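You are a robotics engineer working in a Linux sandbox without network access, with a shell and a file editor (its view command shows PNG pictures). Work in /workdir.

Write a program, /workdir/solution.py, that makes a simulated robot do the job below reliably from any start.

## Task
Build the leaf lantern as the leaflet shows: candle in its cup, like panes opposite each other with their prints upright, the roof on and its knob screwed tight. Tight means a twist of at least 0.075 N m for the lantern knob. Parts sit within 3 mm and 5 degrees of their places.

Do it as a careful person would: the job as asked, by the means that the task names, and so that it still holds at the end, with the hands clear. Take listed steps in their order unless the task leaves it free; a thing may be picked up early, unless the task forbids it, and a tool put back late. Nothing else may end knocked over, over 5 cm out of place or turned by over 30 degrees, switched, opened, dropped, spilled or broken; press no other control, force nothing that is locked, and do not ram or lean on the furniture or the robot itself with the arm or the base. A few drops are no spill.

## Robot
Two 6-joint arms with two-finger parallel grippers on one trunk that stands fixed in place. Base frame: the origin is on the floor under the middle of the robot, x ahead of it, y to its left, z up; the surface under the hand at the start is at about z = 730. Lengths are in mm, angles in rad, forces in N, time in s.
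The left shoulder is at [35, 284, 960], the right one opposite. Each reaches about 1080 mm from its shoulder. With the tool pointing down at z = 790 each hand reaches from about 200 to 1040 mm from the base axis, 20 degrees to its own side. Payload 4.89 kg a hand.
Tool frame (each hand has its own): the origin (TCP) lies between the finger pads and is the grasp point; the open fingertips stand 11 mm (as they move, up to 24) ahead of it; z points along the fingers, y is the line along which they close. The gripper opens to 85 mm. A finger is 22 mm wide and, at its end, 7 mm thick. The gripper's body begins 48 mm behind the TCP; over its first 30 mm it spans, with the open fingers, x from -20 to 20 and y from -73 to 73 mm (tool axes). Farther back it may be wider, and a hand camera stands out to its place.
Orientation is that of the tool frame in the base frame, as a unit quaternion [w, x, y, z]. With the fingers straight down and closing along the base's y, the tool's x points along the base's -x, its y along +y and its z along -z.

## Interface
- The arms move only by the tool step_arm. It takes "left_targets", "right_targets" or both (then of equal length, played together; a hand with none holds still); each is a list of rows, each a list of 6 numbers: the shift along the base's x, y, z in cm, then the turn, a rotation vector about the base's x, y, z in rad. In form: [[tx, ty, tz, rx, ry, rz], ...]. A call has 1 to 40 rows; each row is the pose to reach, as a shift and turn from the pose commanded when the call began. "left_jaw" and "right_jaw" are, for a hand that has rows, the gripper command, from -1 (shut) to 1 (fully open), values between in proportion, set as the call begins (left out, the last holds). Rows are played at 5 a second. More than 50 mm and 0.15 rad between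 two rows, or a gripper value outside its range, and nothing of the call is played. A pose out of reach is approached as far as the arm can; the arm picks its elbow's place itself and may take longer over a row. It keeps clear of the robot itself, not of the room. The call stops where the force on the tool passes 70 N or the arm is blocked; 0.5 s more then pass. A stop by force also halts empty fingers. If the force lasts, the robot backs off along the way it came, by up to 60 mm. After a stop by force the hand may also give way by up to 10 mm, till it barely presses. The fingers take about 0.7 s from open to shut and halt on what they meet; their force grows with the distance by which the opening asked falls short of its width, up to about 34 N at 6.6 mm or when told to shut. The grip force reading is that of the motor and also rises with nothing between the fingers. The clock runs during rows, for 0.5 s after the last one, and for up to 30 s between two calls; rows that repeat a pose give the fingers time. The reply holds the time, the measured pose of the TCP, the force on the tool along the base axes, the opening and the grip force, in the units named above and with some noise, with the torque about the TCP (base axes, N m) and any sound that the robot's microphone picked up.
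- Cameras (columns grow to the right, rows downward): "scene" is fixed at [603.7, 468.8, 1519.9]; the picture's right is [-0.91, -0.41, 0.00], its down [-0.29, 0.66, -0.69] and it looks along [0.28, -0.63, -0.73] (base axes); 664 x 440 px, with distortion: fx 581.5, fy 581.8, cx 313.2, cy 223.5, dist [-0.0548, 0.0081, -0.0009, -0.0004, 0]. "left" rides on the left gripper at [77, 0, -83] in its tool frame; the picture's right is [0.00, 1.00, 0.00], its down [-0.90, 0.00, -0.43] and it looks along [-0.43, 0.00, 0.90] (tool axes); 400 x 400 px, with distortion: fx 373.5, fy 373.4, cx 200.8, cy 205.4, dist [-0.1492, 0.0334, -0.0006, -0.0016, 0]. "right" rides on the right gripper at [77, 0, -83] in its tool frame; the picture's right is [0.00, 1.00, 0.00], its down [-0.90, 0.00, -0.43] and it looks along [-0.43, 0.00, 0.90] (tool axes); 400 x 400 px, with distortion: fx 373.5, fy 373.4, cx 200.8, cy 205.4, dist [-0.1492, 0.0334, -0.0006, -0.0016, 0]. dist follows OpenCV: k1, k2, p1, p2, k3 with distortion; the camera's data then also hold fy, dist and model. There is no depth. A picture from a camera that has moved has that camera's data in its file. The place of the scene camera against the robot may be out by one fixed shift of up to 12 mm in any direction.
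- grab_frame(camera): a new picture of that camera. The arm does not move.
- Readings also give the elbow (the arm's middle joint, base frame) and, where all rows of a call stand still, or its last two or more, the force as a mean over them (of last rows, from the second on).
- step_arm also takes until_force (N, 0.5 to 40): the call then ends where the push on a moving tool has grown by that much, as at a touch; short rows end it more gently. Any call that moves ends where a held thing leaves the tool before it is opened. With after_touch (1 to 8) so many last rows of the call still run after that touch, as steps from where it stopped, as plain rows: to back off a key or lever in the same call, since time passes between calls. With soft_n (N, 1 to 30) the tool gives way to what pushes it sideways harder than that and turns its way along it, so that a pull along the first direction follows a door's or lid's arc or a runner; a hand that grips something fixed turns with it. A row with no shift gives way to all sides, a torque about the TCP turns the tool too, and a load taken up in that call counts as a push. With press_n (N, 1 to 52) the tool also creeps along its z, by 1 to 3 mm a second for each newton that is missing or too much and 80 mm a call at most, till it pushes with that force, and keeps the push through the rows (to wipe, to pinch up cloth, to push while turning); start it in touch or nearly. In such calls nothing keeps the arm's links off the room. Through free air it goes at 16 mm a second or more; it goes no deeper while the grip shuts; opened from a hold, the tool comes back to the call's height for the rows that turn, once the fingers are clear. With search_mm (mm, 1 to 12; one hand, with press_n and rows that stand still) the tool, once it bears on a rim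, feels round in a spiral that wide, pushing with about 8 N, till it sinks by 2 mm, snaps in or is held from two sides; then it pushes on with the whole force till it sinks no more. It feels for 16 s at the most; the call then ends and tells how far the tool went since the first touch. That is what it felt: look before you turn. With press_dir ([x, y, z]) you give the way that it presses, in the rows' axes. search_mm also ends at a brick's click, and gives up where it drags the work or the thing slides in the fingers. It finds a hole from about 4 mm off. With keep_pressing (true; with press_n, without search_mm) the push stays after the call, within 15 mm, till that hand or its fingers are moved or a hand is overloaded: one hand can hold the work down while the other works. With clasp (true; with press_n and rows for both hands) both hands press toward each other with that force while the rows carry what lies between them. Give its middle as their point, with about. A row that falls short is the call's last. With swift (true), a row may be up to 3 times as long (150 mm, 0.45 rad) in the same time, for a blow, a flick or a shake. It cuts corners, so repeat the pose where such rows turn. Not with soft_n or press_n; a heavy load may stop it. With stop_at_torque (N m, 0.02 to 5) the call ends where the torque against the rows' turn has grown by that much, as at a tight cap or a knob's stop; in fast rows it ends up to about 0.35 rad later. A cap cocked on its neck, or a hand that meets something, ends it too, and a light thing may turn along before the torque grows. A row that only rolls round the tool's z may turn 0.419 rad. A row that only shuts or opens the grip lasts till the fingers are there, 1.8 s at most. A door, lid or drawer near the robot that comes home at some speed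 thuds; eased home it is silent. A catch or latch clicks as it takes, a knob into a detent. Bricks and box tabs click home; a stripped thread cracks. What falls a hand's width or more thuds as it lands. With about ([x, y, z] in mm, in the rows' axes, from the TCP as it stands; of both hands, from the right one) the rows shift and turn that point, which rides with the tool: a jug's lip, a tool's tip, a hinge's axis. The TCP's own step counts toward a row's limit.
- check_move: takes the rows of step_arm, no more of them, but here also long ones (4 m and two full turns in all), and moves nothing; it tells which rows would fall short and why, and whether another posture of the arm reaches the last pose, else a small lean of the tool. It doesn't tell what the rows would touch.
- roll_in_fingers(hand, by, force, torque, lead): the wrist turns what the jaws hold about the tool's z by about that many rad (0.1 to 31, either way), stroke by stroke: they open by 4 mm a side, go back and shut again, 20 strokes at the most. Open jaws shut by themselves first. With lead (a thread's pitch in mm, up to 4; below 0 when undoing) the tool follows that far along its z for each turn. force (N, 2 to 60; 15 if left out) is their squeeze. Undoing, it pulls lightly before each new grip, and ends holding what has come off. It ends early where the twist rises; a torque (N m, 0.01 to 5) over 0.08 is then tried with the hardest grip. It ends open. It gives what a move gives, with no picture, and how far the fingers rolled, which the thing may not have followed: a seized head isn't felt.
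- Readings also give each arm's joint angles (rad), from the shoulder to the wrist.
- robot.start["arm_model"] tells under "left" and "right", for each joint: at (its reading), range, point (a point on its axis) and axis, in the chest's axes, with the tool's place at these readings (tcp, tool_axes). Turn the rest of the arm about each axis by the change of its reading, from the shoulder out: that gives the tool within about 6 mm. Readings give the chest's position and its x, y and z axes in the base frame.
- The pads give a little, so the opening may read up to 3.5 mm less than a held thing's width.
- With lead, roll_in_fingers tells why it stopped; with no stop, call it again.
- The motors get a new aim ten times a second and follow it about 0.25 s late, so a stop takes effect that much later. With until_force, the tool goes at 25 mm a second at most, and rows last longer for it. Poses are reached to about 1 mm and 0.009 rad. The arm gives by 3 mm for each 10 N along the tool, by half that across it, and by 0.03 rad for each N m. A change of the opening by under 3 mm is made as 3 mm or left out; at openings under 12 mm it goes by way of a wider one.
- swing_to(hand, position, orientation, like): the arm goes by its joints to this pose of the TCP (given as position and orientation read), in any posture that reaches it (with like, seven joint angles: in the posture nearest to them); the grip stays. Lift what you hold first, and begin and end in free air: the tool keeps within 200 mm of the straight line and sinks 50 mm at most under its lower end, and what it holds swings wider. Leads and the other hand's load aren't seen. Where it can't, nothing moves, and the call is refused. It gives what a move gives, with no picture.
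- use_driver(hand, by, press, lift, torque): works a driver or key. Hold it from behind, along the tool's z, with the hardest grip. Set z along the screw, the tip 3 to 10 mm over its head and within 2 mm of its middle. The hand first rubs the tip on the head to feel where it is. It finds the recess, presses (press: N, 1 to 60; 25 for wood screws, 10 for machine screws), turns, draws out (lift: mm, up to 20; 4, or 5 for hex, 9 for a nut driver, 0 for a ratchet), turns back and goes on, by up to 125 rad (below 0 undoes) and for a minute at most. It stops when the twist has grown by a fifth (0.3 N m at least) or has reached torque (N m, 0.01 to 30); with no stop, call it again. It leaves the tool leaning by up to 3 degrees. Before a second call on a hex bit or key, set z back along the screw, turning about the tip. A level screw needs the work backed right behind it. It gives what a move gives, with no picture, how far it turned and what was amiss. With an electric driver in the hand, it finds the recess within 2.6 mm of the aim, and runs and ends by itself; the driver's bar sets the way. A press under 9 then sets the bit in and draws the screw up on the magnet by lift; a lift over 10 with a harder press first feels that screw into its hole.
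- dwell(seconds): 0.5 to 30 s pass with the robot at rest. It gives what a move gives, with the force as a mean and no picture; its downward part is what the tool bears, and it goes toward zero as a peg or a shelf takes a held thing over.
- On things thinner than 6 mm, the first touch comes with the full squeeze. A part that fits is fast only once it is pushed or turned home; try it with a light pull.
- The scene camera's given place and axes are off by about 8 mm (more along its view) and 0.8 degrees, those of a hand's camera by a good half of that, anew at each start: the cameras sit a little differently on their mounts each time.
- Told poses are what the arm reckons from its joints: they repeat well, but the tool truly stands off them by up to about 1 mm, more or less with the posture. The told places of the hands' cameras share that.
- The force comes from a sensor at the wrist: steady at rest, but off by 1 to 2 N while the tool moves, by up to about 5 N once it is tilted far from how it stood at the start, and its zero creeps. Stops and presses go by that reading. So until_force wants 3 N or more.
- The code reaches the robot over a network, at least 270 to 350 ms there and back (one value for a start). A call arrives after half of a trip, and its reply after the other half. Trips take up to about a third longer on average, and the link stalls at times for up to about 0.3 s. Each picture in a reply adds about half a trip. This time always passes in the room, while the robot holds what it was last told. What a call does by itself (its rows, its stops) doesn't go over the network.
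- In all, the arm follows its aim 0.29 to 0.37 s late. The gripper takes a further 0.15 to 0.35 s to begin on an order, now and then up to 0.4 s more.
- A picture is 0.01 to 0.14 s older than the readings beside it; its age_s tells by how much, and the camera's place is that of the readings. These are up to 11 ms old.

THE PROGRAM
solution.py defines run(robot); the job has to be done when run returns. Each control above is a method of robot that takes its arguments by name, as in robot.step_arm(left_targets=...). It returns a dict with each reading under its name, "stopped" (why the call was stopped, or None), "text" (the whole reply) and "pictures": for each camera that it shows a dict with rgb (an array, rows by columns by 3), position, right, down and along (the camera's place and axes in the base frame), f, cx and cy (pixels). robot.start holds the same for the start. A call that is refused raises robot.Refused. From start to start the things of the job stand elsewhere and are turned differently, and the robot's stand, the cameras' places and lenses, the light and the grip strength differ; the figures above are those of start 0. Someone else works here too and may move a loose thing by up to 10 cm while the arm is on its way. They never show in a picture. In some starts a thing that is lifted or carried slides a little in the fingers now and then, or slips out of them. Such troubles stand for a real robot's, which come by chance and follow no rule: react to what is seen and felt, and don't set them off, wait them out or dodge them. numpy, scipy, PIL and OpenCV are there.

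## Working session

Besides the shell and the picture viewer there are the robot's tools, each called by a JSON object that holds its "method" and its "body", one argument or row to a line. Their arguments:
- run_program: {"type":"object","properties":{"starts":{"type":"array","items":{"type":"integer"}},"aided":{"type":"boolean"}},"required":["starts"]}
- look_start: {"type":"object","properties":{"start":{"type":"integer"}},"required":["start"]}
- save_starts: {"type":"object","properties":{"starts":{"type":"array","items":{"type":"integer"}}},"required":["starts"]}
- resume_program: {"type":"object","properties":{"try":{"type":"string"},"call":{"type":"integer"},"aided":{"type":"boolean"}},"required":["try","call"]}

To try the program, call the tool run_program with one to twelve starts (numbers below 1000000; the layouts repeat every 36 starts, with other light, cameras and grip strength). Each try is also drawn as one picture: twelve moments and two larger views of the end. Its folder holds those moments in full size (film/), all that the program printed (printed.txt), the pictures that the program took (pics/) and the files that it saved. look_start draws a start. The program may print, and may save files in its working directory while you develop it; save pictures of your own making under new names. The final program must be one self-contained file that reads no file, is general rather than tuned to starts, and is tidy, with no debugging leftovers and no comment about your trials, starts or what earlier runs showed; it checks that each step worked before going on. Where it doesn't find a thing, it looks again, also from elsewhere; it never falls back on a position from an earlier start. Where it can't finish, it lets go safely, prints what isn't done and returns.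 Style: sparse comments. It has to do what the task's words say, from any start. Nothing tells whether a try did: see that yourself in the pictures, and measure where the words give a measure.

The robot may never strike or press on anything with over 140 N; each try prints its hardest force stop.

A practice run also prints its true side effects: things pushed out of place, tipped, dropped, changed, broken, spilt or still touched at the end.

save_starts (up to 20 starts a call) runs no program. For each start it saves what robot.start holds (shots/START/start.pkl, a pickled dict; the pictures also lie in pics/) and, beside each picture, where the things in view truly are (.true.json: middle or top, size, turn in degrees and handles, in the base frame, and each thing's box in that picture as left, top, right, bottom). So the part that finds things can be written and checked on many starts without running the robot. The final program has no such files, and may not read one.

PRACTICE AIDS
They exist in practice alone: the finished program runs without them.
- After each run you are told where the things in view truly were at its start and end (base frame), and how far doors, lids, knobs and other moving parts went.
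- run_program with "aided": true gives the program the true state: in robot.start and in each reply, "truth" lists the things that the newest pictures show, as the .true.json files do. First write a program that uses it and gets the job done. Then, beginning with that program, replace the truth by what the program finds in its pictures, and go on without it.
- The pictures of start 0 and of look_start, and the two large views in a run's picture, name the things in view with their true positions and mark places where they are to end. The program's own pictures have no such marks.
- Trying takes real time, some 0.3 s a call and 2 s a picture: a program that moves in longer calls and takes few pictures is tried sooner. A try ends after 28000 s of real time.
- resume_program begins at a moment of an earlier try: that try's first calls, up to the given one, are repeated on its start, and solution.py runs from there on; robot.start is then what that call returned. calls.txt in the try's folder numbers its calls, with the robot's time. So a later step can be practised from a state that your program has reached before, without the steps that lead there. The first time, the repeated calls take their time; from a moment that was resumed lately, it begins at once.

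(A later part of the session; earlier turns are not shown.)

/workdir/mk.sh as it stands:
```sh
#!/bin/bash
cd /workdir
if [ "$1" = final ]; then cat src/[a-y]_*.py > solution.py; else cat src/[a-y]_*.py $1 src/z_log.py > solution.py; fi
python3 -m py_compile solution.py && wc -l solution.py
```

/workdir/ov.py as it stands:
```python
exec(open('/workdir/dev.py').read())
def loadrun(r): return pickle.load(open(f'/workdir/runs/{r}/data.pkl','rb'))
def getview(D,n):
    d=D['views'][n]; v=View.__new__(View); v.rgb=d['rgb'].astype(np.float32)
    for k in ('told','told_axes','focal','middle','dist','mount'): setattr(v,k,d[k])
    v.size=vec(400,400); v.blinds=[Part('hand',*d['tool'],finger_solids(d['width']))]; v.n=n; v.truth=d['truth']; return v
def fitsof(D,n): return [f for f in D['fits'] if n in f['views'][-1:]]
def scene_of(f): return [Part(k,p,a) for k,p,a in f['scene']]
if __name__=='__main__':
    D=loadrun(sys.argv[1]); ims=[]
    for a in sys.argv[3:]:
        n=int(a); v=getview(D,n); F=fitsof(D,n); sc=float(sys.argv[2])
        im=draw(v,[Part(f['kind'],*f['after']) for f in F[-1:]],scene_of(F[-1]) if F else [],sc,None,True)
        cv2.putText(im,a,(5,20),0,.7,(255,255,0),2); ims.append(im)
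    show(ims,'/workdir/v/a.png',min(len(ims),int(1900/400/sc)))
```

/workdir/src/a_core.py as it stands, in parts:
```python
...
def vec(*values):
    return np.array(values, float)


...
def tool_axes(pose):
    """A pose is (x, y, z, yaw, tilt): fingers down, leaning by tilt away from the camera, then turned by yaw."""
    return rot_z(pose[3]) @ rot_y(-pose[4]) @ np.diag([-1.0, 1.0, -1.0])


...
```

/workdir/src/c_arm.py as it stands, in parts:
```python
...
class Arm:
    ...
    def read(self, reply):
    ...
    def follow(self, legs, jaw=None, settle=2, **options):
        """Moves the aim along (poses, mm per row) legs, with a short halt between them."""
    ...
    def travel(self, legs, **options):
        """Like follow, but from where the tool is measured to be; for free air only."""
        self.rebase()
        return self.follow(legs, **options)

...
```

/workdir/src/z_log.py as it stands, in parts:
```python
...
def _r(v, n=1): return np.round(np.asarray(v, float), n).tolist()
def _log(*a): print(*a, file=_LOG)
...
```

View /workdir/v/a.png

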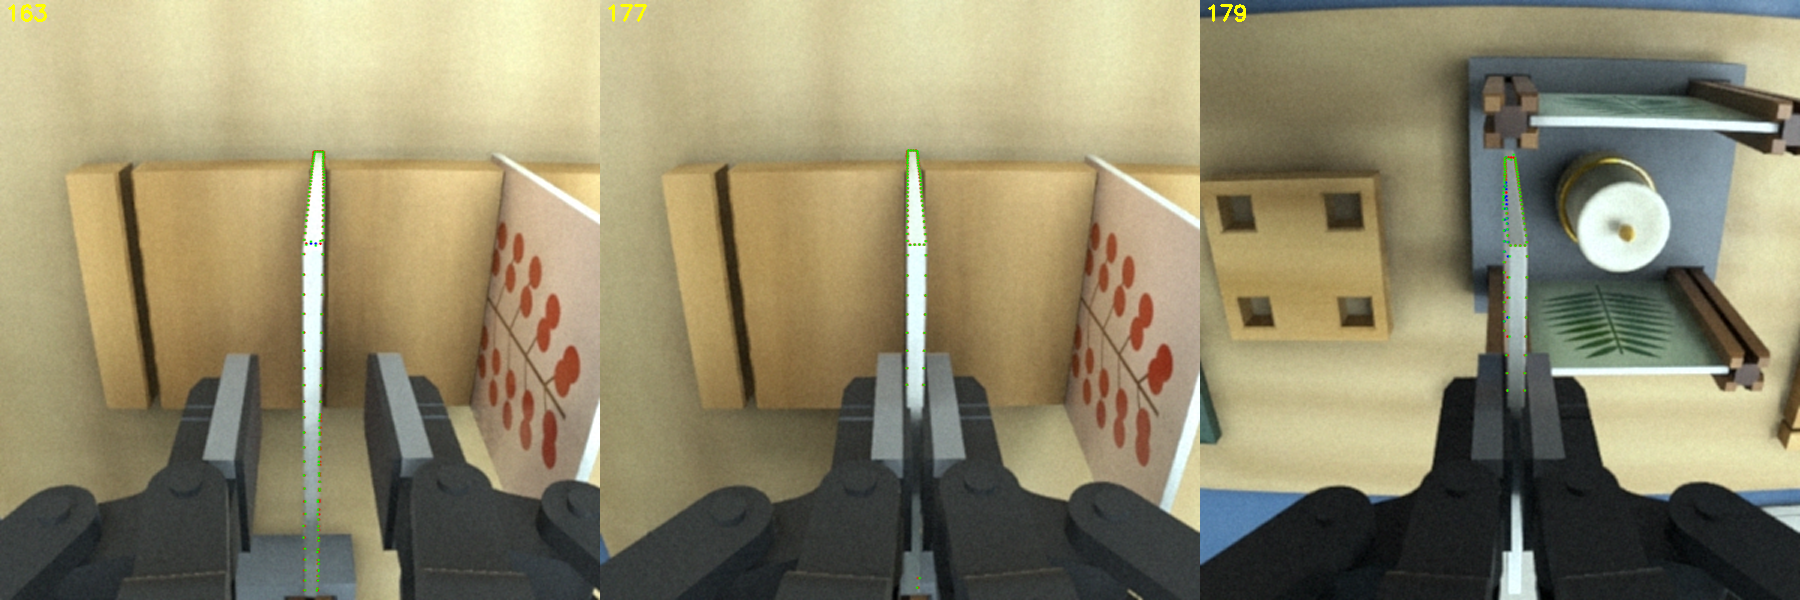

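```bash
cd /workdir && for r in 014_start3 014_start1; do grep -B1 "< check_hold" runs/$r/log.txt | grep fit | head -8 | sed -E 's/pos \[[^]]*\] //' | cut -c5-110; done; python3 - <<'E'
exec(open('/workdir/ov.py').read().split("if __name__")[0])
D=loadrun('014_start1'); print([t for t in D['views'][170]['truth'] if 'pane' in t['name']][:1])
E
grep -m2 "force on the tool chang" runs/014_start3/log.txt | cut -c150-; grep -m1 "held thing" runs/014_start3/log.txt | cut -c150-
cat > src/dev_arm.py <<'E'


def run(robot):
    a = Arm(robot, 'left'); g = vec(742, 25, 950, -90, 0)
    a.travel([(g, 40)]); a.travel([(g, 40)])
    def rep(tag):
        e = a.pose - a.aim
        _log('E', tag, _r(a.aim - g, 2), 'err', _r(e[:3], 2), 'rot', _r(np.degrees(Rotation.from_matrix(a.axes @ tool_axes(a.aim).T).as_rotvec()), 2), 'foot', _r((a.pos + a.axes[:, 2] * 90 - a.aim[:3])[:2], 2))
    rep('start')
    for k in range(3): a.read(robot.dwell(seconds=1.0)); rep('dwell')
    for k in range(3): a.follow([(a.aim, 4)]); rep('same')
    for d in [(0.5,0,0)]*4 + [(-0.5,0,0)]*4 + [(0,0.5,0)]*4 + [(0,-.5,0)]*4 + [(0,0,-4)]*4 + [(0,0,16)] + [(0,0,-4)]*4 + [(0,0,16)] + [(10,0,0),(-10,0,0),(-10,0,0),(10,0,0)]:
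        a.follow([(a.aim + np.r_[d, 0, 0], 4)]); rep(str(d))
E
./mk.sh src/dev_arm.py
```

```text
fit cup v [42] share 0.85 moved [-0.31, -0.08, 0.16] rot [0.34, 0.24, 0.01] yaw -0.0 lean [1.0, -1.1]
fit candle v [55] share 0.99 moved [-0.08, -0.01, -0.05] rot [0.16, 0.81, -0.01] yaw -0.0 lean [0.9, -0.1]
fit post v [69] share 0.93 moved [1.05, -0.07, -0.19] rot [-0.02, -0.41, -0.01] yaw 0.0 lean [-0.5, 0.0]
fit post v [84] share 0.94 moved [1.22, 0.05, -0.4] rot [0.01, -0.43, -0.01] yaw -0.2 lean [-0.5, -0.2]
fit post v [98] share 0.94 moved [0.69, 0.09, -0.0] rot [-0.02, -0.37, -0.0] yaw -0.1 lean [-0.7, -0.3]
fit post v [113] share 0.93 moved [1.3, -0.03, -0.06] rot [-0.03, -0.54, 0.05] yaw -0.2 lean [-0.2, -0.2]
fit post v [118] share 0.94 moved [0.02, -0.32, -0.01] rot [-0.1, -0.07, 0.03] yaw 0.4 lean [0.4, -0.5]
fit pane v [136] share 0.91 moved [0.13, 0.75, 1.81] rot [0.31, -0.12, 0.01] yaw 90.0 lean [0.0, 0.1]
fit cup v [37] share 0.94 moved [-0.14, -0.15, 0.1] rot [-0.36, 0.31, 0.0] yaw 0.5 lean [1.4, 1.4]
fit candle v [50] share 1.00 moved [-0.3, -0.04, -0.4] rot [-0.43, 1.33, 0.0] yaw -0.0 lean [0.8, 0.1]
fit post v [64] share 0.81 moved [-6.86, -0.06, 2.59] rot [-0.07, 2.39, 0.03] yaw -0.0 lean [2.2, -0.1]
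fit post v [69] share 0.82 moved [-2.42, -0.12, 0.89] rot [-0.08, 0.71, 0.01] yaw 0.5 lean [0.9, -0.0]
fit post v [74] share 0.81 moved [-2.97, -0.22, 0.96] rot [-0.06, 0.98, 0.02] yaw 0.3 lean [1.4, -0.2]
fit post v [79] share 0.90 moved [12.08, 0.36, -3.72] rot [0.13, -3.9, 0.02] yaw 0.3 lean [-4.0, 0.0]
fit post v [84] share 0.91 moved [0.87, -0.08, -0.38] rot [-0.08, -0.17, 0.06] yaw -0.1 lean [-0.1, -0.2]
fit post v [98] share 0.94 moved [1.03, 0.3, -0.09] rot [0.08, -0.34, 0.04] yaw -0.1 lean [-0.1, -0.4]
[{'name': 'fern pane', 'centre': [739.0, 110.0, 785.0], 'size': [85.0, 3.0, 88.0], 'yaw': -90.0, 'tilt': 2, 'foot_top_z': [741.0, 829.0]}]
 of: [2.269, -3.665] | stopped in row 11 (left hand): the force on the tool changed by as much as was asked; the commanded pose now lies on the row's line, as far along as the tool got
f: [3.142, -2.967] | stopped in row 17 (left hand): the force on the tool changed by as much as was asked; the commanded pose now lies on the row's line, as far along as the tool got
] | stopped in row 9 (left hand): the held thing left the tool; the commanded pose is now the measured one
1102 solution.py
```

{"method": "run_program", "body": {
  "starts": [3],
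  "aided": true
}}

```text
start 3: the program ran to its end; ended at 67 s after 38 calls; force stops 0; side effects: none; picture: runs/015_start3/film.png
truly, at the start (base frame, mm): lantern cup middle [877.0, 103.0, 751.0], turned -90.0 degrees; battery candle middle [877.0, 25.0, 772.0], turned -90.0 degrees; grooved post middle [752.0, -110.0, 796.0], turned -90.0 degrees; grooved post middle [752.0, -170.0, 796.0], turned -90.0 degrees; grooved post middle [812.0, -110.0, 796.0], turned -90.0 degrees; grooved post middle [812.0, -170.0, 796.0], turned -90.0 degrees; fern pane middle [738.0, 210.0, 785.0], turned -90.0 degrees; fern pane middle [902.0, 210.0, 785.0], turned -90.0 degrees; berry pane middle [790.0, 210.0, 785.0], turned -90.0 degrees; berry pane middle [846.0, 210.0, 785.0], turned -90.0 degrees; lantern roof middle [852.0, -290.0, 772.0], turned -90.0 degrees; lantern knob middle [877.0, -43.0, 755.0], turned -90.0 degrees; slate lantern base middle [742.0, 25.0, 757.0], turned -90.0 degrees; lantern board middle [812.0, 25.0, 744.0], turned -90.0 degrees
truly, at the end (base frame, mm): lantern cup middle [877.0, 103.0, 751.0], turned -90.0 degrees; battery candle middle [877.0, 25.0, 772.0], turned -90.0 degrees; grooved post middle [752.0, -110.0, 796.0], turned -90.0 degrees; grooved post middle [752.0, -170.0, 796.0], turned -90.0 degrees; grooved post middle [812.0, -110.0, 796.0], turned -90.0 degrees; grooved post middle [812.0, -170.0, 796.0], turned -90.0 degrees; fern pane middle [738.0, 210.0, 785.0], turned -90.0 degrees; fern pane middle [902.0, 210.0, 785.0], turned -90.0 degrees; berry pane middle [790.0, 210.0, 785.0], turned -90.0 degrees; berry pane middle [846.0, 210.0, 785.0], turned -90.0 degrees; lantern roof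 middle [852.0, -290.0, 772.0], turned -90.0 degrees; lantern knob middle [877.0, -43.0, 755.0], turned -90.0 degrees; slate lantern base middle [742.0, 25.0, 757.0], turned -90.0 degrees; lantern board middle [812.0, 25.0, 744.0], turned -90.0 degrees; lantern leaflet middle [1093.0, 39.0, 863.0], turned -90.0 degrees
```

```bash
cd /workdir && grep "^E" runs/015_start3/log.txt | sed -E 's/\[[^]]*\] err/err/' | cut -c1-110
```

```text
E start err [0.2, 0.2, -0.1] rot [-0.16, -0.0, -0.0] foot [0.2, -0.05]
E dwell err [0.2, 0.1, -0.1] rot [-0.16, -0.0, -0.0] foot [0.2, -0.15]
E dwell err [0.2, 0.2, -0.1] rot [-0.16, -0.0, -0.0] foot [0.2, -0.05]
E dwell err [0.2, 0.2, -0.1] rot [-0.16, -0.0, -0.0] foot [0.2, -0.05]
E same err [0.2, 0.1, -0.1] rot [-0.16, -0.0, -0.0] foot [0.2, -0.15]
E same err [0.2, 0.1, -0.1] rot [-0.16, -0.0, -0.0] foot [0.2, -0.15]
E same err [0.2, 0.2, -0.1] rot [-0.16, -0.0, -0.0] foot [0.2, -0.05]
E (0.5, 0, 0) err [-0.3, 0.2, -0.1] rot [-0.16, -0.0, -0.0] foot [-0.3, -0.05]
E (0.5, 0, 0) err [-0.8, 0.1, -0.1] rot [-0.16, -0.0, -0.0] foot [-0.8, -0.15]
E (0.5, 0, 0) err [-0.3, 0.3, -0.4] rot [-0.16, -0.0, -0.0] foot [-0.3, 0.05]
E (0.5, 0, 0) err [-0.8, 0.3, -0.3] rot [-0.16, -0.0, -0.0] foot [-0.8, 0.05]
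E (-0.5, 0, 0) err [-0.3, 0.3, -0.3] rot [-0.16, -0.0, -0.0] foot [-0.3, 0.05]
E (-0.5, 0, 0) err [0.2, 0.3, -0.3] rot [-0.16, -0.0, -0.0] foot [0.2, 0.05]
E (-0.5, 0, 0) err [-0.2, -0.1, -0.1] rot [-0.16, -0.0, -0.0] foot [-0.2, -0.35]
E (-0.5, 0, 0) err [0.3, -0.1, -0.1] rot [-0.16, -0.0, -0.0] foot [0.3, -0.35]
E (0, 0.5, 0) err [0.3, -0.6, -0.1] rot [-0.16, -0.0, -0.0] foot [0.3, -0.85]
E (0, 0.5, 0) err [0.0, -0.1, -0.5] rot [-0.16, -0.0, -0.0] foot [0.0, -0.35]
E (0, 0.5, 0) err [0.0, -0.6, -0.5] rot [-0.16, -0.0, -0.0] foot [0.0, -0.85]
E (0, 0.5, 0) err [0.0, -0.1, -0.3] rot [-0.16, -0.0, -0.0] foot [0.0, -0.35]
E (0, -0.5, 0) err [0.0, 0.4, -0.3] rot [-0.16, -0.0, -0.0] foot [0.0, 0.15]
E (0, -0.5, 0) err [-0.1, -0.2, -0.2] rot [-0.16, -0.0, -0.0] foot [-0.1, -0.45]
E (0, -0.5, 0) err [-0.1, 0.3, -0.1] rot [-0.16, -0.0, -0.0] foot [-0.1, 0.05]
E (0, -0.5, 0) err [0.2, -0.1, -0.2] rot [-0.16, -0.0, -0.0] foot [0.2, -0.35]
E (0, 0, -4) err [0.4, 0.0, -0.1] rot [-0.16, -0.0, -0.0] foot [0.4, -0.25]
E (0, 0, -4) err [0.3, -0.1, 0.4] rot [-0.16, -0.0, -0.0] foot [0.3, -0.35]
E (0, 0, -4) err [0.1, -0.1, -0.4] rot [-0.16, -0.0, -0.0] foot [0.1, -0.35]
E (0, 0, -4) err [0.1, -0.2, -0.1] rot [-0.16, -0.0, -0.0] foot [0.1, -0.45]
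E (0, 0, 16) err [0.0, -0.1, 0.1] rot [-0.16, -0.0, -0.0] foot [0.0, -0.35]
E (0, 0, -4) err [0.2, -0.2, 0.2] rot [-0.16, -0.0, -0.0] foot [0.2, -0.45]
E (0, 0, -4) err [0.1, -0.3, 0.1] rot [-0.16, -0.0, -0.0] foot [0.1, -0.55]
E (0, 0, -4) err [0.2, -0.3, 0.2] rot [-0.16, -0.0, -0.0] foot [0.2, -0.55]
E (0, 0, -4) err [-0.1, -0.4, 0.3] rot [-0.16, -0.0, -0.0] foot [-0.1, -0.65]
E (0, 0, 16) err [-0.1, -0.5, 0.0] rot [-0.16, -0.0, -0.0] foot [-0.1, -0.75]
E (10, 0, 0) err [0.0, -0.3, 0.2] rot [-0.16, -0.0, -0.0] foot [0.0, -0.55]
E (-10, 0, 0) err [0.0, -0.5, 0.0] rot [-0.16, -0.0, -0.0] foot [0.0, -0.75]
E (-10, 0, 0) err [-0.1, -0.2, 0.2] rot [-0.16, -0.0, -0.0] foot [-0.1, -0.45]
E (10, 0, 0) err [-0.3, -0.1, 0.0] rot [-0.16, -0.0, -0.0] foot [-0.3, -0.35]
```

```bash
cd /workdir && ls . src runs && cat mk.sh lg.sh && cat src/a_core.py src/b_see.py
```

```text
.:
__pycache__
dev.py
geo.py
lg.sh
lib0.py
mk.sh
mont.py
ov.py
pics
runs
shots
solution.py
src
start0
summ.py
v

runs:
003_start0
004_start0
005_start0
006_start0
007_start0
008_start0
009_start0
010_start0
011_start0
012_start1
012_start11
012_start13
012_start16
012_start2
012_start21
012_start27
012_start3
012_start33
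012_start4
012_start8
012_start9
013_start3
014_start1
014_start3
015_start3

src:
a_core.py
b_see.py
c_arm.py
d_job.py
dev_arm.py
dev_collect.py
dev_shape.py
z_log.py
#!/bin/bash
cd /workdir
if [ "$1" = final ]; then cat src/[a-y]_*.py > solution.py; else cat src/[a-y]_*.py $1 src/z_log.py > solution.py; fi
python3 -m py_compile solution.py && wc -l solution.py
#!/bin/bash
# lg.sh run n [head]
awk -v k=$2 '/> assemble/{n++} n==k' /workdir/runs/$1/log.txt | grep -v " plan \|> check_hold" | sed -E 's/(left|right) joints allow[^]]*\]//; s/stopped in row ([0-9]+) \([a-z ]+\): /STOP\1 /; s/the force on the tool changed/force/' | cut -c1-${4:-190} | head -${3:-200}
"""Builds the leaf lantern: cup, candle, posts, panes, roof and knob, in the leaflet's order."""
import functools
import itertools

import cv2
import numpy as np
from scipy.ndimage import gaussian_filter1d, maximum_filter
from scipy.spatial import ConvexHull
from scipy.spatial.transform import Rotation

HANDS = {"right": -1, "left": 1}
UP = np.array([0.0, 0.0, 1.0])
TABLE = 730.0
BOARD = 11.0


class Trouble(Exception):
    """A step did not work."""


# ---------------------------------------------------------------- geometry

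def vec(*values):
    return np.array(values, float)


def norm(v):
    return float(np.linalg.norm(v))


def turn(rotvec):
    return Rotation.from_rotvec(rotvec).as_matrix()


def rot_z(degrees):
    c, s = np.cos(np.radians(degrees)), np.sin(np.radians(degrees))
    return np.array([[c, -s, 0], [s, c, 0], [0, 0, 1]])


def rot_y(degrees):
    c, s = np.cos(np.radians(degrees)), np.sin(np.radians(degrees))
    return np.array([[c, 0, s], [0, 1, 0], [-s, 0, c]])


def wrap(degrees, period=360.0):
    return (degrees + period / 2) % period - period / 2


def heading(v):
    return float(np.degrees(np.arctan2(v[1], v[0])))


def lattice(*ranges):
    return np.array(list(itertools.product(*ranges)), float)


def tool_axes(pose):
    """A pose is (x, y, z, yaw, tilt): fingers down, leaning by tilt away from the camera, then turned by yaw."""
    return rot_z(pose[3]) @ rot_y(-pose[4]) @ np.diag([-1.0, 1.0, -1.0])


def raised(pose, by):
    return pose + vec(0, 0, by, 0, 0)


def fingertip(width):
    """How far the fingertips stand ahead of the TCP at this opening."""
    return np.sqrt(57.0 ** 2 - (width / 2 - 5.7) ** 2) - 33.0


# ---------------------------------------------------------------- shapes

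class Solid:
    """A convex body: its bounding planes and points along its edges."""

    def __init__(self, corners, keep=None, spacing=2.2, counts=(1, 40), creases=True):
        self.corners = corners = np.array(corners, float)
        hull = ConvexHull(corners)
        self.planes = np.unique(hull.equations.round(5), axis=0)
        rows = []
        for i, k in itertools.product(range(len(hull.simplices)), range(3)):
            a, b = hull.equations[[i, hull.neighbors[i, k]], :3]
            if i < hull.neighbors[i, k] and a @ b < 0.9999:
                p, q = corners[np.delete(hull.simplices[i], k)]
                count = int(np.clip(round(norm(q - p) / spacing), *counts))
                rows += [(p + (q - p) * (j + 0.5) / count, (q - p) / norm(q - p), a, b) for j in range(count)]
        self.edges = np.array([row for row in rows if keep is None or keep(*row[0])]).reshape(-1, 4, 3)
        self.creases = creases

    def outline(self, eye):
        """Points, directions and inward directions of the edges that face the eye."""
        points, along, a, b = self.edges.transpose(1, 0, 2)
        front_a, front_b = ((eye - points) * a).sum(1) > 0, ((eye - points) * b).sum(1) > 0
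        rim = front_a != front_b
        seen = rim | (front_a & front_b & ((a * b).sum(1) < 0.5) & self.creases)
        return points[seen], along[seen], (-(a + b) * rim[:, None])[seen]

    def hides(self, points, eye, margin):
        near = points @ self.planes[:, :3].T + self.planes[:, 3] - margin
        far = self.planes[:, :3] @ eye + self.planes[:, 3] - margin
        share = near / np.where(near == far, 1e-9, near - far)
        enter = np.where(near > 0, np.where(far < 0, share, 9.0), 0.0).max(1)
        return enter < np.where((near <= 0) & (far > 0), share, 1.0).min(1)

    def distance(self, points):
        return (points @ self.planes[:, :3].T + self.planes[:, 3]).max(-1)


def nothing(x, y, z):
    return False


def box(half_x, half_y, low, high, **options):
    return Solid(lattice((-half_x, half_x), (-half_y, half_y), (low, high)), **options)


def lathe(profile, sides=36, **options):
    angles = np.arange(sides) * 2 * np.pi / sides
    return Solid([(r * np.cos(a), r * np.sin(a), z) for r, z in profile for a in angles], creases=False, **options)


def square_stack(profile, **options):
    return Solid([(i * r, j * r, z) for r, z in profile for i in (-1, 1) for j in (-1, 1)], **options)


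def post_solids():
    rib = [(1.9, 9, 0), (1.9, 9, 106), (3.4, 8, 110)]
    outer = lambda x, y, z: z > 109.9 or (max(abs(x), abs(y)) > 8.9 and not 0.1 < z < 20 and z < 105.9)
    ribs = [Solid([(i * a, j * b, z) for *ends, z in rib for a in ends for b in ends], outer, 1.2, (3, 12))
            for i in (-1, 1) for j in (-1, 1)]
    return ribs + [box(5, 5, 0, 110, keep=lambda x, y, z: z > 109.9, spacing=1.2)]


SHAPES = {
    "base": [box(66, 66, 0, 26)],
    "cup": [lathe([(22.8, 0), (23.6, 18.5), (22.2, 20.5)])],
    "candle": [lathe([(18.4, 0), (19.9, 2.3), (19.9, 45), (19.1, 47.8)]), lathe([(3, 47), (3, 63)], 8, keep=nothing)],
    "post": post_solids(),
    "pane": [box(42.2, 1.5, 0, 87.7, counts=(4, 24))],
    "post rack": [box(30, 30, 0, 18, keep=nothing)],
    "pane rack": [box(38, 26, 0, 18, keep=nothing)],
    "roof": [square_stack([(66, 0), (66, 10), (18, 35)]), box(15, 15, 35, 52, keep=lambda x, y, z: z > 40),
             lathe([(3.1, 52), (3.1, 61), (2, 62)], 16, spacing=1.0)],
    "knob": [lathe([(12.4, 12), (12.5, 22.5), (6.9, 26.4)], 12, spacing=1.5), lathe([(7.8, 0), (7.9, 12)], 24, spacing=1.5)],
}
GOLD = np.array([[0.5], [0.5], [-1.5]], np.float32)
TINTS = {"cup": GOLD, "knob": GOLD}
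TONES = {
    "board": ((0.0, 0.0, -0.1), (0.08, 0.09, 0.4)),
    "base": ((-0.17, 0.30, -0.22), (0.07, 0.07, 0.4)),
    "roof": ((-0.35, 0.18, -0.66), (0.09, 0.10, 0.4)),
    "cup": ((0.10, -0.65, -0.3), (0.20, 0.25, 0.9)),
    "knob": ((0.05, -0.55, -0.15), (0.20, 0.25, 0.9)),
    "candle": ((-0.09, 0.19, 0.25), (0.09, 0.09, 0.3)),
    "pane": ((-0.09, 0.19, 0.20), (0.09, 0.09, 0.3)),
    "post": ((0.19, -0.15, -0.95), (0.14, 0.22, 0.45)),
}
SECTIONS = {"base": [25], "roof": [9], "cup": [15], "knob": [18], "candle": [46], "post": [25, 45, 65, 85, 105],
            "pane": [87]}
SYMMETRY = {"base": 90, "roof": 90, "cup": 0, "knob": 30, "candle": 0, "post": 90, "pane": 180}


class Part:
    """A thing with its pose; the origin is the middle of its foot."""

    def __init__(self, kind, pos, axes=None, solids=None):
        self.kind, self.pos = kind, np.array(pos, float)
        self.axes = np.eye(3) if axes is None else axes
        self.solids = solids or SHAPES[kind]

    def world(self, points):
        return self.pos + np.asarray(points) @ self.axes.T

    def local(self, points):
        return (np.asarray(points) - self.pos) @ self.axes

    @property
    def yaw(self):
        return heading(self.axes[:, 0])

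    def distance(self, points):
        return np.min([solid.distance(self.local(points)) for solid in self.solids], axis=0)

    def hides(self, points, eye, margin):
        return np.any([s.hides(self.local(points), self.local(eye), margin) for s in self.solids], axis=0)


def finger_solids(width):
    tip, half = fingertip(width), width / 2
    profile = [(11, half, tip), (11, half + 7, tip), (11, half + 13, tip - 6), (14, half + 20, tip - 36),
               (14, half + 31, tip - 48), (14, half, tip - 48)]
    return [Solid([(i * x, side * y, z) for x, y, z in profile for i in (-1, 1)], keep=nothing)
            for side in (-1, 1)]


# ---------------------------------------------------------------- pictures

def rise(kind, change):
    """How strongly a change of colour speaks for a step onto a part of this kind."""
    if kind in TINTS:
        return (change @ TINTS[kind])[..., 0].clip(0)
    return np.sqrt((change * change).sum(-1))


class View:
    """A picture and its camera; mount holds the camera's measured shift and turn against its told place."""

    def __init__(self, picture, mount, bias):
        self.rgb = picture["rgb"].astype(np.float32)
        u, _, vt = np.linalg.svd(np.array([picture["right"], picture["down"], picture["along"]], float).T)
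        self.told, self.told_axes = picture["position"] + bias, u @ vt
        self.focal = vec(picture["f"], picture.get("fy", picture["f"]))
        self.middle = vec(picture["cx"], picture["cy"])
        self.dist = np.array(picture.get("dist", np.zeros(5)), float)
        self.size = vec(*self.rgb.shape[1::-1])
        self.mount, self.blinds = mount, []

    @property
    def eye(self):
        return self.told + self.told_axes @ self.mount[:3]

    def sight_axes(self, point):
        """Axes whose z runs from the point to the camera."""
        return Rotation.align_vectors([self.eye - point], [UP])[0].as_matrix()

    def project(self, points):
        c = (points - self.eye) @ self.told_axes @ turn(self.mount[3:])
        x, y = np.moveaxis(np.clip(c[..., :2] / np.maximum(c[..., 2:], 1.0), -1.2, 1.2), -1, 0)
        k1, k2, p1, p2, k3 = self.dist
        r = x * x + y * y
        gain = 1 + r * (k1 + r * (k2 + r * k3))
        bent = x * gain + 2 * p1 * x * y + p2 * (r + 2 * x * x), y * gain + p1 * (r + 2 * y * y) + 2 * p2 * x * y
        return np.stack(bent, -1) * self.focal + self.middle

    def shows(self, points, others=(), border=5):
        pixels = self.project(points)
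        seen = ((pixels > border) & (pixels < self.size - 1 - border)).all(-1)
        for other in [*others, *self.blinds]:
            seen &= ~other.hides(points, self.eye, 1.2)
        return seen

    def sample(self, image, pixels):
        flat = pixels.reshape(-1, 2).astype(np.float32)
        count = len(flat)
        flat = np.pad(flat, ((0, -count % 512 or 512), (0, 0))).reshape(-1, 512, 2)
        values = cv2.remap(image, flat, None, cv2.INTER_LINEAR, borderMode=cv2.BORDER_REPLICATE)
        return values.reshape(-1, *image.shape[2:])[:count].reshape(*pixels.shape[:-1], *image.shape[2:])

    def plan(self, image, points):
        """The image's values at these points of the room; nothing outside the picture."""
        pixels = self.project(points)
        return self.sample(image, pixels) * ((pixels > 0) & (pixels < self.size - 1)).all(-1)

    def outline(self, part, scene):
        """The part's visible edge points (in its own frame), their pixels, normals and inward signs."""
        eye, rows = part.local(self.eye), []
        for solid in part.solids:
            edges = np.stack(solid.outline(eye), 1)
            for other in part.solids:
                if other is not solid:
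                    edges = edges[~other.hides(edges[:, 0], eye, -0.1)]
            rows.append(edges)
        edges = np.concatenate(rows)
        edges = edges[self.shows(part.world(edges[:, 0]), [p for p in scene if p is not part])]
        pixels = self.project(part.world(edges[:, 0]))
        along = self.project(part.world(edges[:, 0] + 0.1 * edges[:, 1])) - pixels
        normals = along[:, ::-1] * [1, -1] / np.maximum(np.linalg.norm(along, axis=1), 1e-9)[:, None]
        inward = np.sign(((self.project(part.world(edges[:, 0] + 0.1 * edges[:, 2])) - pixels) * normals).sum(1))
        return edges[:, 0], pixels, normals * np.where(inward < 0, -1, 1)[:, None], inward != 0

    def trace(self, part, scene, reach):
        """Looks across each visible edge of the part for the step in colour that belongs to it."""
        points, pixels, normals, _ = self.outline(part, scene)
        tangents = normals[:, ::-1] * [1, -1]
        steps = np.arange(-reach - 3, reach + 3.01, 0.25)
        spots = pixels[:, None, None] + steps[:, None, None] * normals[:, None, None] \
            + vec(-1.5, -0.5, 0.5, 1.5)[:, None] * tangents[:, None, None]
        slope = rise(part.kind, 4 * gaussian_filter1d(self.sample(self.rgb, spots).mean(2), 2.6, 1, 1))
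        peak = (slope > np.roll(slope, 1, 1)) & (slope >= np.roll(slope, -1, 1)) & (abs(steps) <= reach)
        merit = peak * np.sqrt(slope) * np.exp(-(steps / reach) ** 2)
        best, rows = np.clip(merit.argmax(1), 1, len(steps) - 2), np.arange(len(points))
        a, b, c = (slope[rows, best + k] for k in (-1, 0, 1))
        offsets = steps[best] + 0.125 * np.clip((a - c) / np.minimum(a - 2 * b + c, -1e-6), -1, 1)
        weights = peak[rows, best] * b ** 2 / (b ** 2 + 5.0 ** 2)
        gaps = pixels[:, None] - pixels
        across, along = abs((gaps * normals[:, None]).sum(2)), abs((gaps * tangents[:, None]).sum(2))
        crowded = ((across > 0.7) & (across < 3.5) & (along < 3) & (abs(normals @ normals.T) > 0.95)).any(1)
        return points, pixels + offsets[:, None] * normals, normals, weights * np.where(crowded, 0.2, 1.0)

    def support(self, part, scene):
        """The share of the part's outline that the picture bears out, and how many points tell."""
        points, found, normals, weights = self.trace(part, scene, 2.5)
        miss = abs(((self.project(part.world(points)) - found) * normals).sum(1))
        return float(((miss < 1.2) & (weights > 0.05)).sum() / max(len(points), 1)), len(points)

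    def gradients(self):
        smooth = cv2.GaussianBlur(self.rgb, (0, 0), 0.8)
        return [cv2.Sobel(smooth, -1, *order, scale=1 / 8) for order in ((1, 0), (0, 1))]

    def tones(self):
        """Redness, blueness and lightness, each against the wooden board's."""
        r, g, b = np.log(cv2.GaussianBlur(self.rgb, (0, 0), 0.7) + 8).transpose(2, 0, 1)
        tones = np.stack([r - g, b - g, g], 2)
        wood = (abs(b - g + 0.33) < 0.22) & (abs(r - g - 0.1) < 0.15)
        if not wood.any():
            return tones
        return tones - np.median(tones[wood & (g >= np.median(g[wood]) - 0.2)], 0)

    def likeness(self, kind):
        middle, spread = np.float32(TONES[kind])
        return np.exp(-0.5 * (((self.tones - middle) / spread) ** 2).sum(2))

    def board(self):
        """The outline of the wooden board in the picture."""
        wood = cv2.morphologyEx(np.uint8(self.likeness("board") > 0.4), cv2.MORPH_OPEN, np.ones((5, 5)))
        patches = cv2.findContours(wood, cv2.RETR_EXTERNAL, cv2.CHAIN_APPROX_SIMPLE)[0]
        return cv2.convexHull(max(patches, key=cv2.contourArea)) if patches else np.zeros((1, 1, 2), np.int32)

    def on_board(self, point):
        return cv2.pointPolygonTest(self.board, tuple(self.project(point).tolist()), True) > -3

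    def match(self, part, scene, moves, pivot):
        """For each (shift, turn) of the part, the summed evidence for its outline, and the count of points."""
        points, pixels, normals, _ = (a[::2] for a in self.outline(part, scene))
        points = part.world(points)
        flow = [self.project(points + step) - pixels for step in np.eye(3)]
        flow += [100 * (self.project(points + np.cross(step, points - pivot)) - pixels) for step in np.eye(3) / 100]
        gx, gy = (self.sample(image, pixels + np.tensordot(moves, flow, 1)) for image in self.gradients)
        nx, ny = normals.T[:, :, None].astype(np.float32)
        sideways = gx * ny - gy * nx
        edge = rise(part.kind, gx * nx + gy * ny) - 0.7 * (rise(part.kind, sideways) + rise(part.kind, -sideways)) / 2
        edge = edge.clip(0)
        return (edge / (edge + 8)).sum(1), len(points)


def solve(sights, marks, move, sigma, x, reach):
    """One robust least-squares step on the unknowns x, which move() applies and whose spread is sigma."""
    def misses(values):
        move(values)
        return np.concatenate([((view.project(part.world(points)) - found) * normals).sum(1)
                               for (view, part), (points, found, normals, _) in zip(sights, marks)])

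    weights, miss, change = np.concatenate([mark[3] for mark in marks]), misses(x), np.zeros(len(x))
    slopes = np.array([(misses(x + step) - miss) * 100 for step in np.diag(sigma / 100)]).T
    for softness in reach / vec(2, 3, 4, 4):
        w = weights / (1 + ((miss + slopes @ change) / softness) ** 2)
        change = np.linalg.solve(slopes.T * w @ slopes + np.eye(len(x)), -slopes.T @ (w * miss) - x / sigma)
    move(x + change * sigma)
    return x + change * sigma


def fit(part, views, scene, spans, sigma, frame=np.eye(3), pivot=None):
    """Searches within spans, then lays the part's outline on the pictures' edges; gives the share borne out.

    spans and sigma hold three shifts in mm and three turns in degrees, in the axes of frame.
    """
    start, start_axes = part.pos.copy(), part.axes.copy()
    pivot = start if pivot is None else pivot
    units = np.kron(np.diag([1, np.pi / 180]), frame.T)

    def move(values):
        step = values @ units
        part.pos, part.axes = pivot + step[:3] + turn(step[3:]) @ (start - pivot), turn(step[3:]) @ start_axes

    pixel = min(norm(view.eye - part.pos) / view.focal[0] for view in views)
    size = max(abs(solid.corners).max() for solid in part.solids)
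    steps = 1.5 * pixel * np.repeat([1, np.degrees(1 / size)], 3)
    steps *= max(np.prod(2 * spans / steps + 1) / 12000, 1) ** (1 / max(np.count_nonzero(spans), 1))
    grid = lattice(*(np.arange(-n, n + 1) for n in np.ceil(spans / steps))) * steps
    sums, counts = zip(*(view.match(part, scene, grid @ units, pivot) for view in views))
    merit = sum(sums) / max(sum(counts), 1) - 0.03 * ((grid / np.maximum(spans, 1e-6)) ** 2).sum(1)
    x, sights = grid[merit.argmax()], [(view, part) for view in views]
    for reach in (3.5, 2.5, 2.0):
        move(x)
        x = solve(sights, [view.trace(part, scene, reach) for view in views], move, sigma + 1e-6, x, reach)
    shares, counts = np.transpose([view.support(part, scene) for view in views])
    return float(shares @ counts / max(counts.sum(), 20))


def calibrate(base, views, scene):
    """Finds the camera's mount and the base's pose from pictures of the base taken all round it."""
    marks, mount, start, start_axes = [], views[0].mount, base.pos.copy(), base.axes.copy()
    others = [part for part in scene if part is not base]
    for view in views:
        seen = Part("base", start, start_axes)
        fit(seen, [view], others, vec(12, 12, 14, 0, 0, 3), vec(9, 9, 9, 1, 1, 3), view.sight_axes(start))
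        marks.append(view.trace(seen, others, 2.0))

    def move(values):
        mount[:], base.pos, base.axes = values[:6], start + values[6:9], rot_z(values[9]) @ start_axes

    x = np.r_[mount, np.zeros(4)]
    for reach in (60.0, 15.0, 5.0, 2.0, 2.0):
        x = solve([(view, base) for view in views], marks, move, vec(4, 4, 7, 0.007, 0.007, 0.007, 9, 9, 1.5, 5), x, reach)
    return min(view.support(base, scene)[0] for view in views)


def sweep(view, model, layers, yaws, count):
    """Where the picture shows a patch of the model's colour and shape: (score, part) pairs, best first.

    The model stands at x = y = 0; layers are the heights at which its sections are compared.
    """
    cell, likeness = 1.5, view.likeness(model.kind)
    aim = view.told_axes[:, 2]
    middle = view.eye + aim * (layers[0] - view.eye[2]) / aim[2]
    ticks = np.arange(-240, 241) * cell
    ground = np.stack(np.meshgrid(middle[0] + ticks, middle[1] + ticks, 0.0, indexing="ij"), -1).reshape(-1, 3)
    plans = [view.plan(likeness, ground + z * UP).reshape(len(ticks), -1) for z in layers]
    reach = int((max(abs(model.world(solid.corners)[:, :2]).max() for solid in model.solids) * 1.42 + 14) / cell)
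    spots = lattice(*[np.arange(-reach, reach + 1) * cell] * 2, [0])
    scores = []
    for yaw in yaws:
        gaps = np.array([model.distance(spots @ rot_z(yaw) + z * UP).reshape(2 * reach + 1, -1) for z in layers])
        ring = abs(gaps.min(0) - 9) < 3
        inside = sum(cv2.filter2D(plan, -1, (gap < 0) / (gap < 0).sum()) for plan, gap in zip(plans, gaps))
        scores.append(inside / len(layers) - cv2.filter2D(plans[-1], -1, ring / ring.sum()))
    best, turns = np.max(scores, 0), np.argmax(scores, 0).ravel()
    peaks = np.flatnonzero((best == maximum_filter(best, 15)) & (best > 0.2))
    peaks = peaks[np.argsort(-best.flat[peaks])[:count]]
    return [(best.flat[k], Part(model.kind, ground[k] + rot_z(yaws[turns[k]]) @ model.pos,
                                rot_z(yaws[turns[k]]) @ model.axes)) for k in peaks]
```

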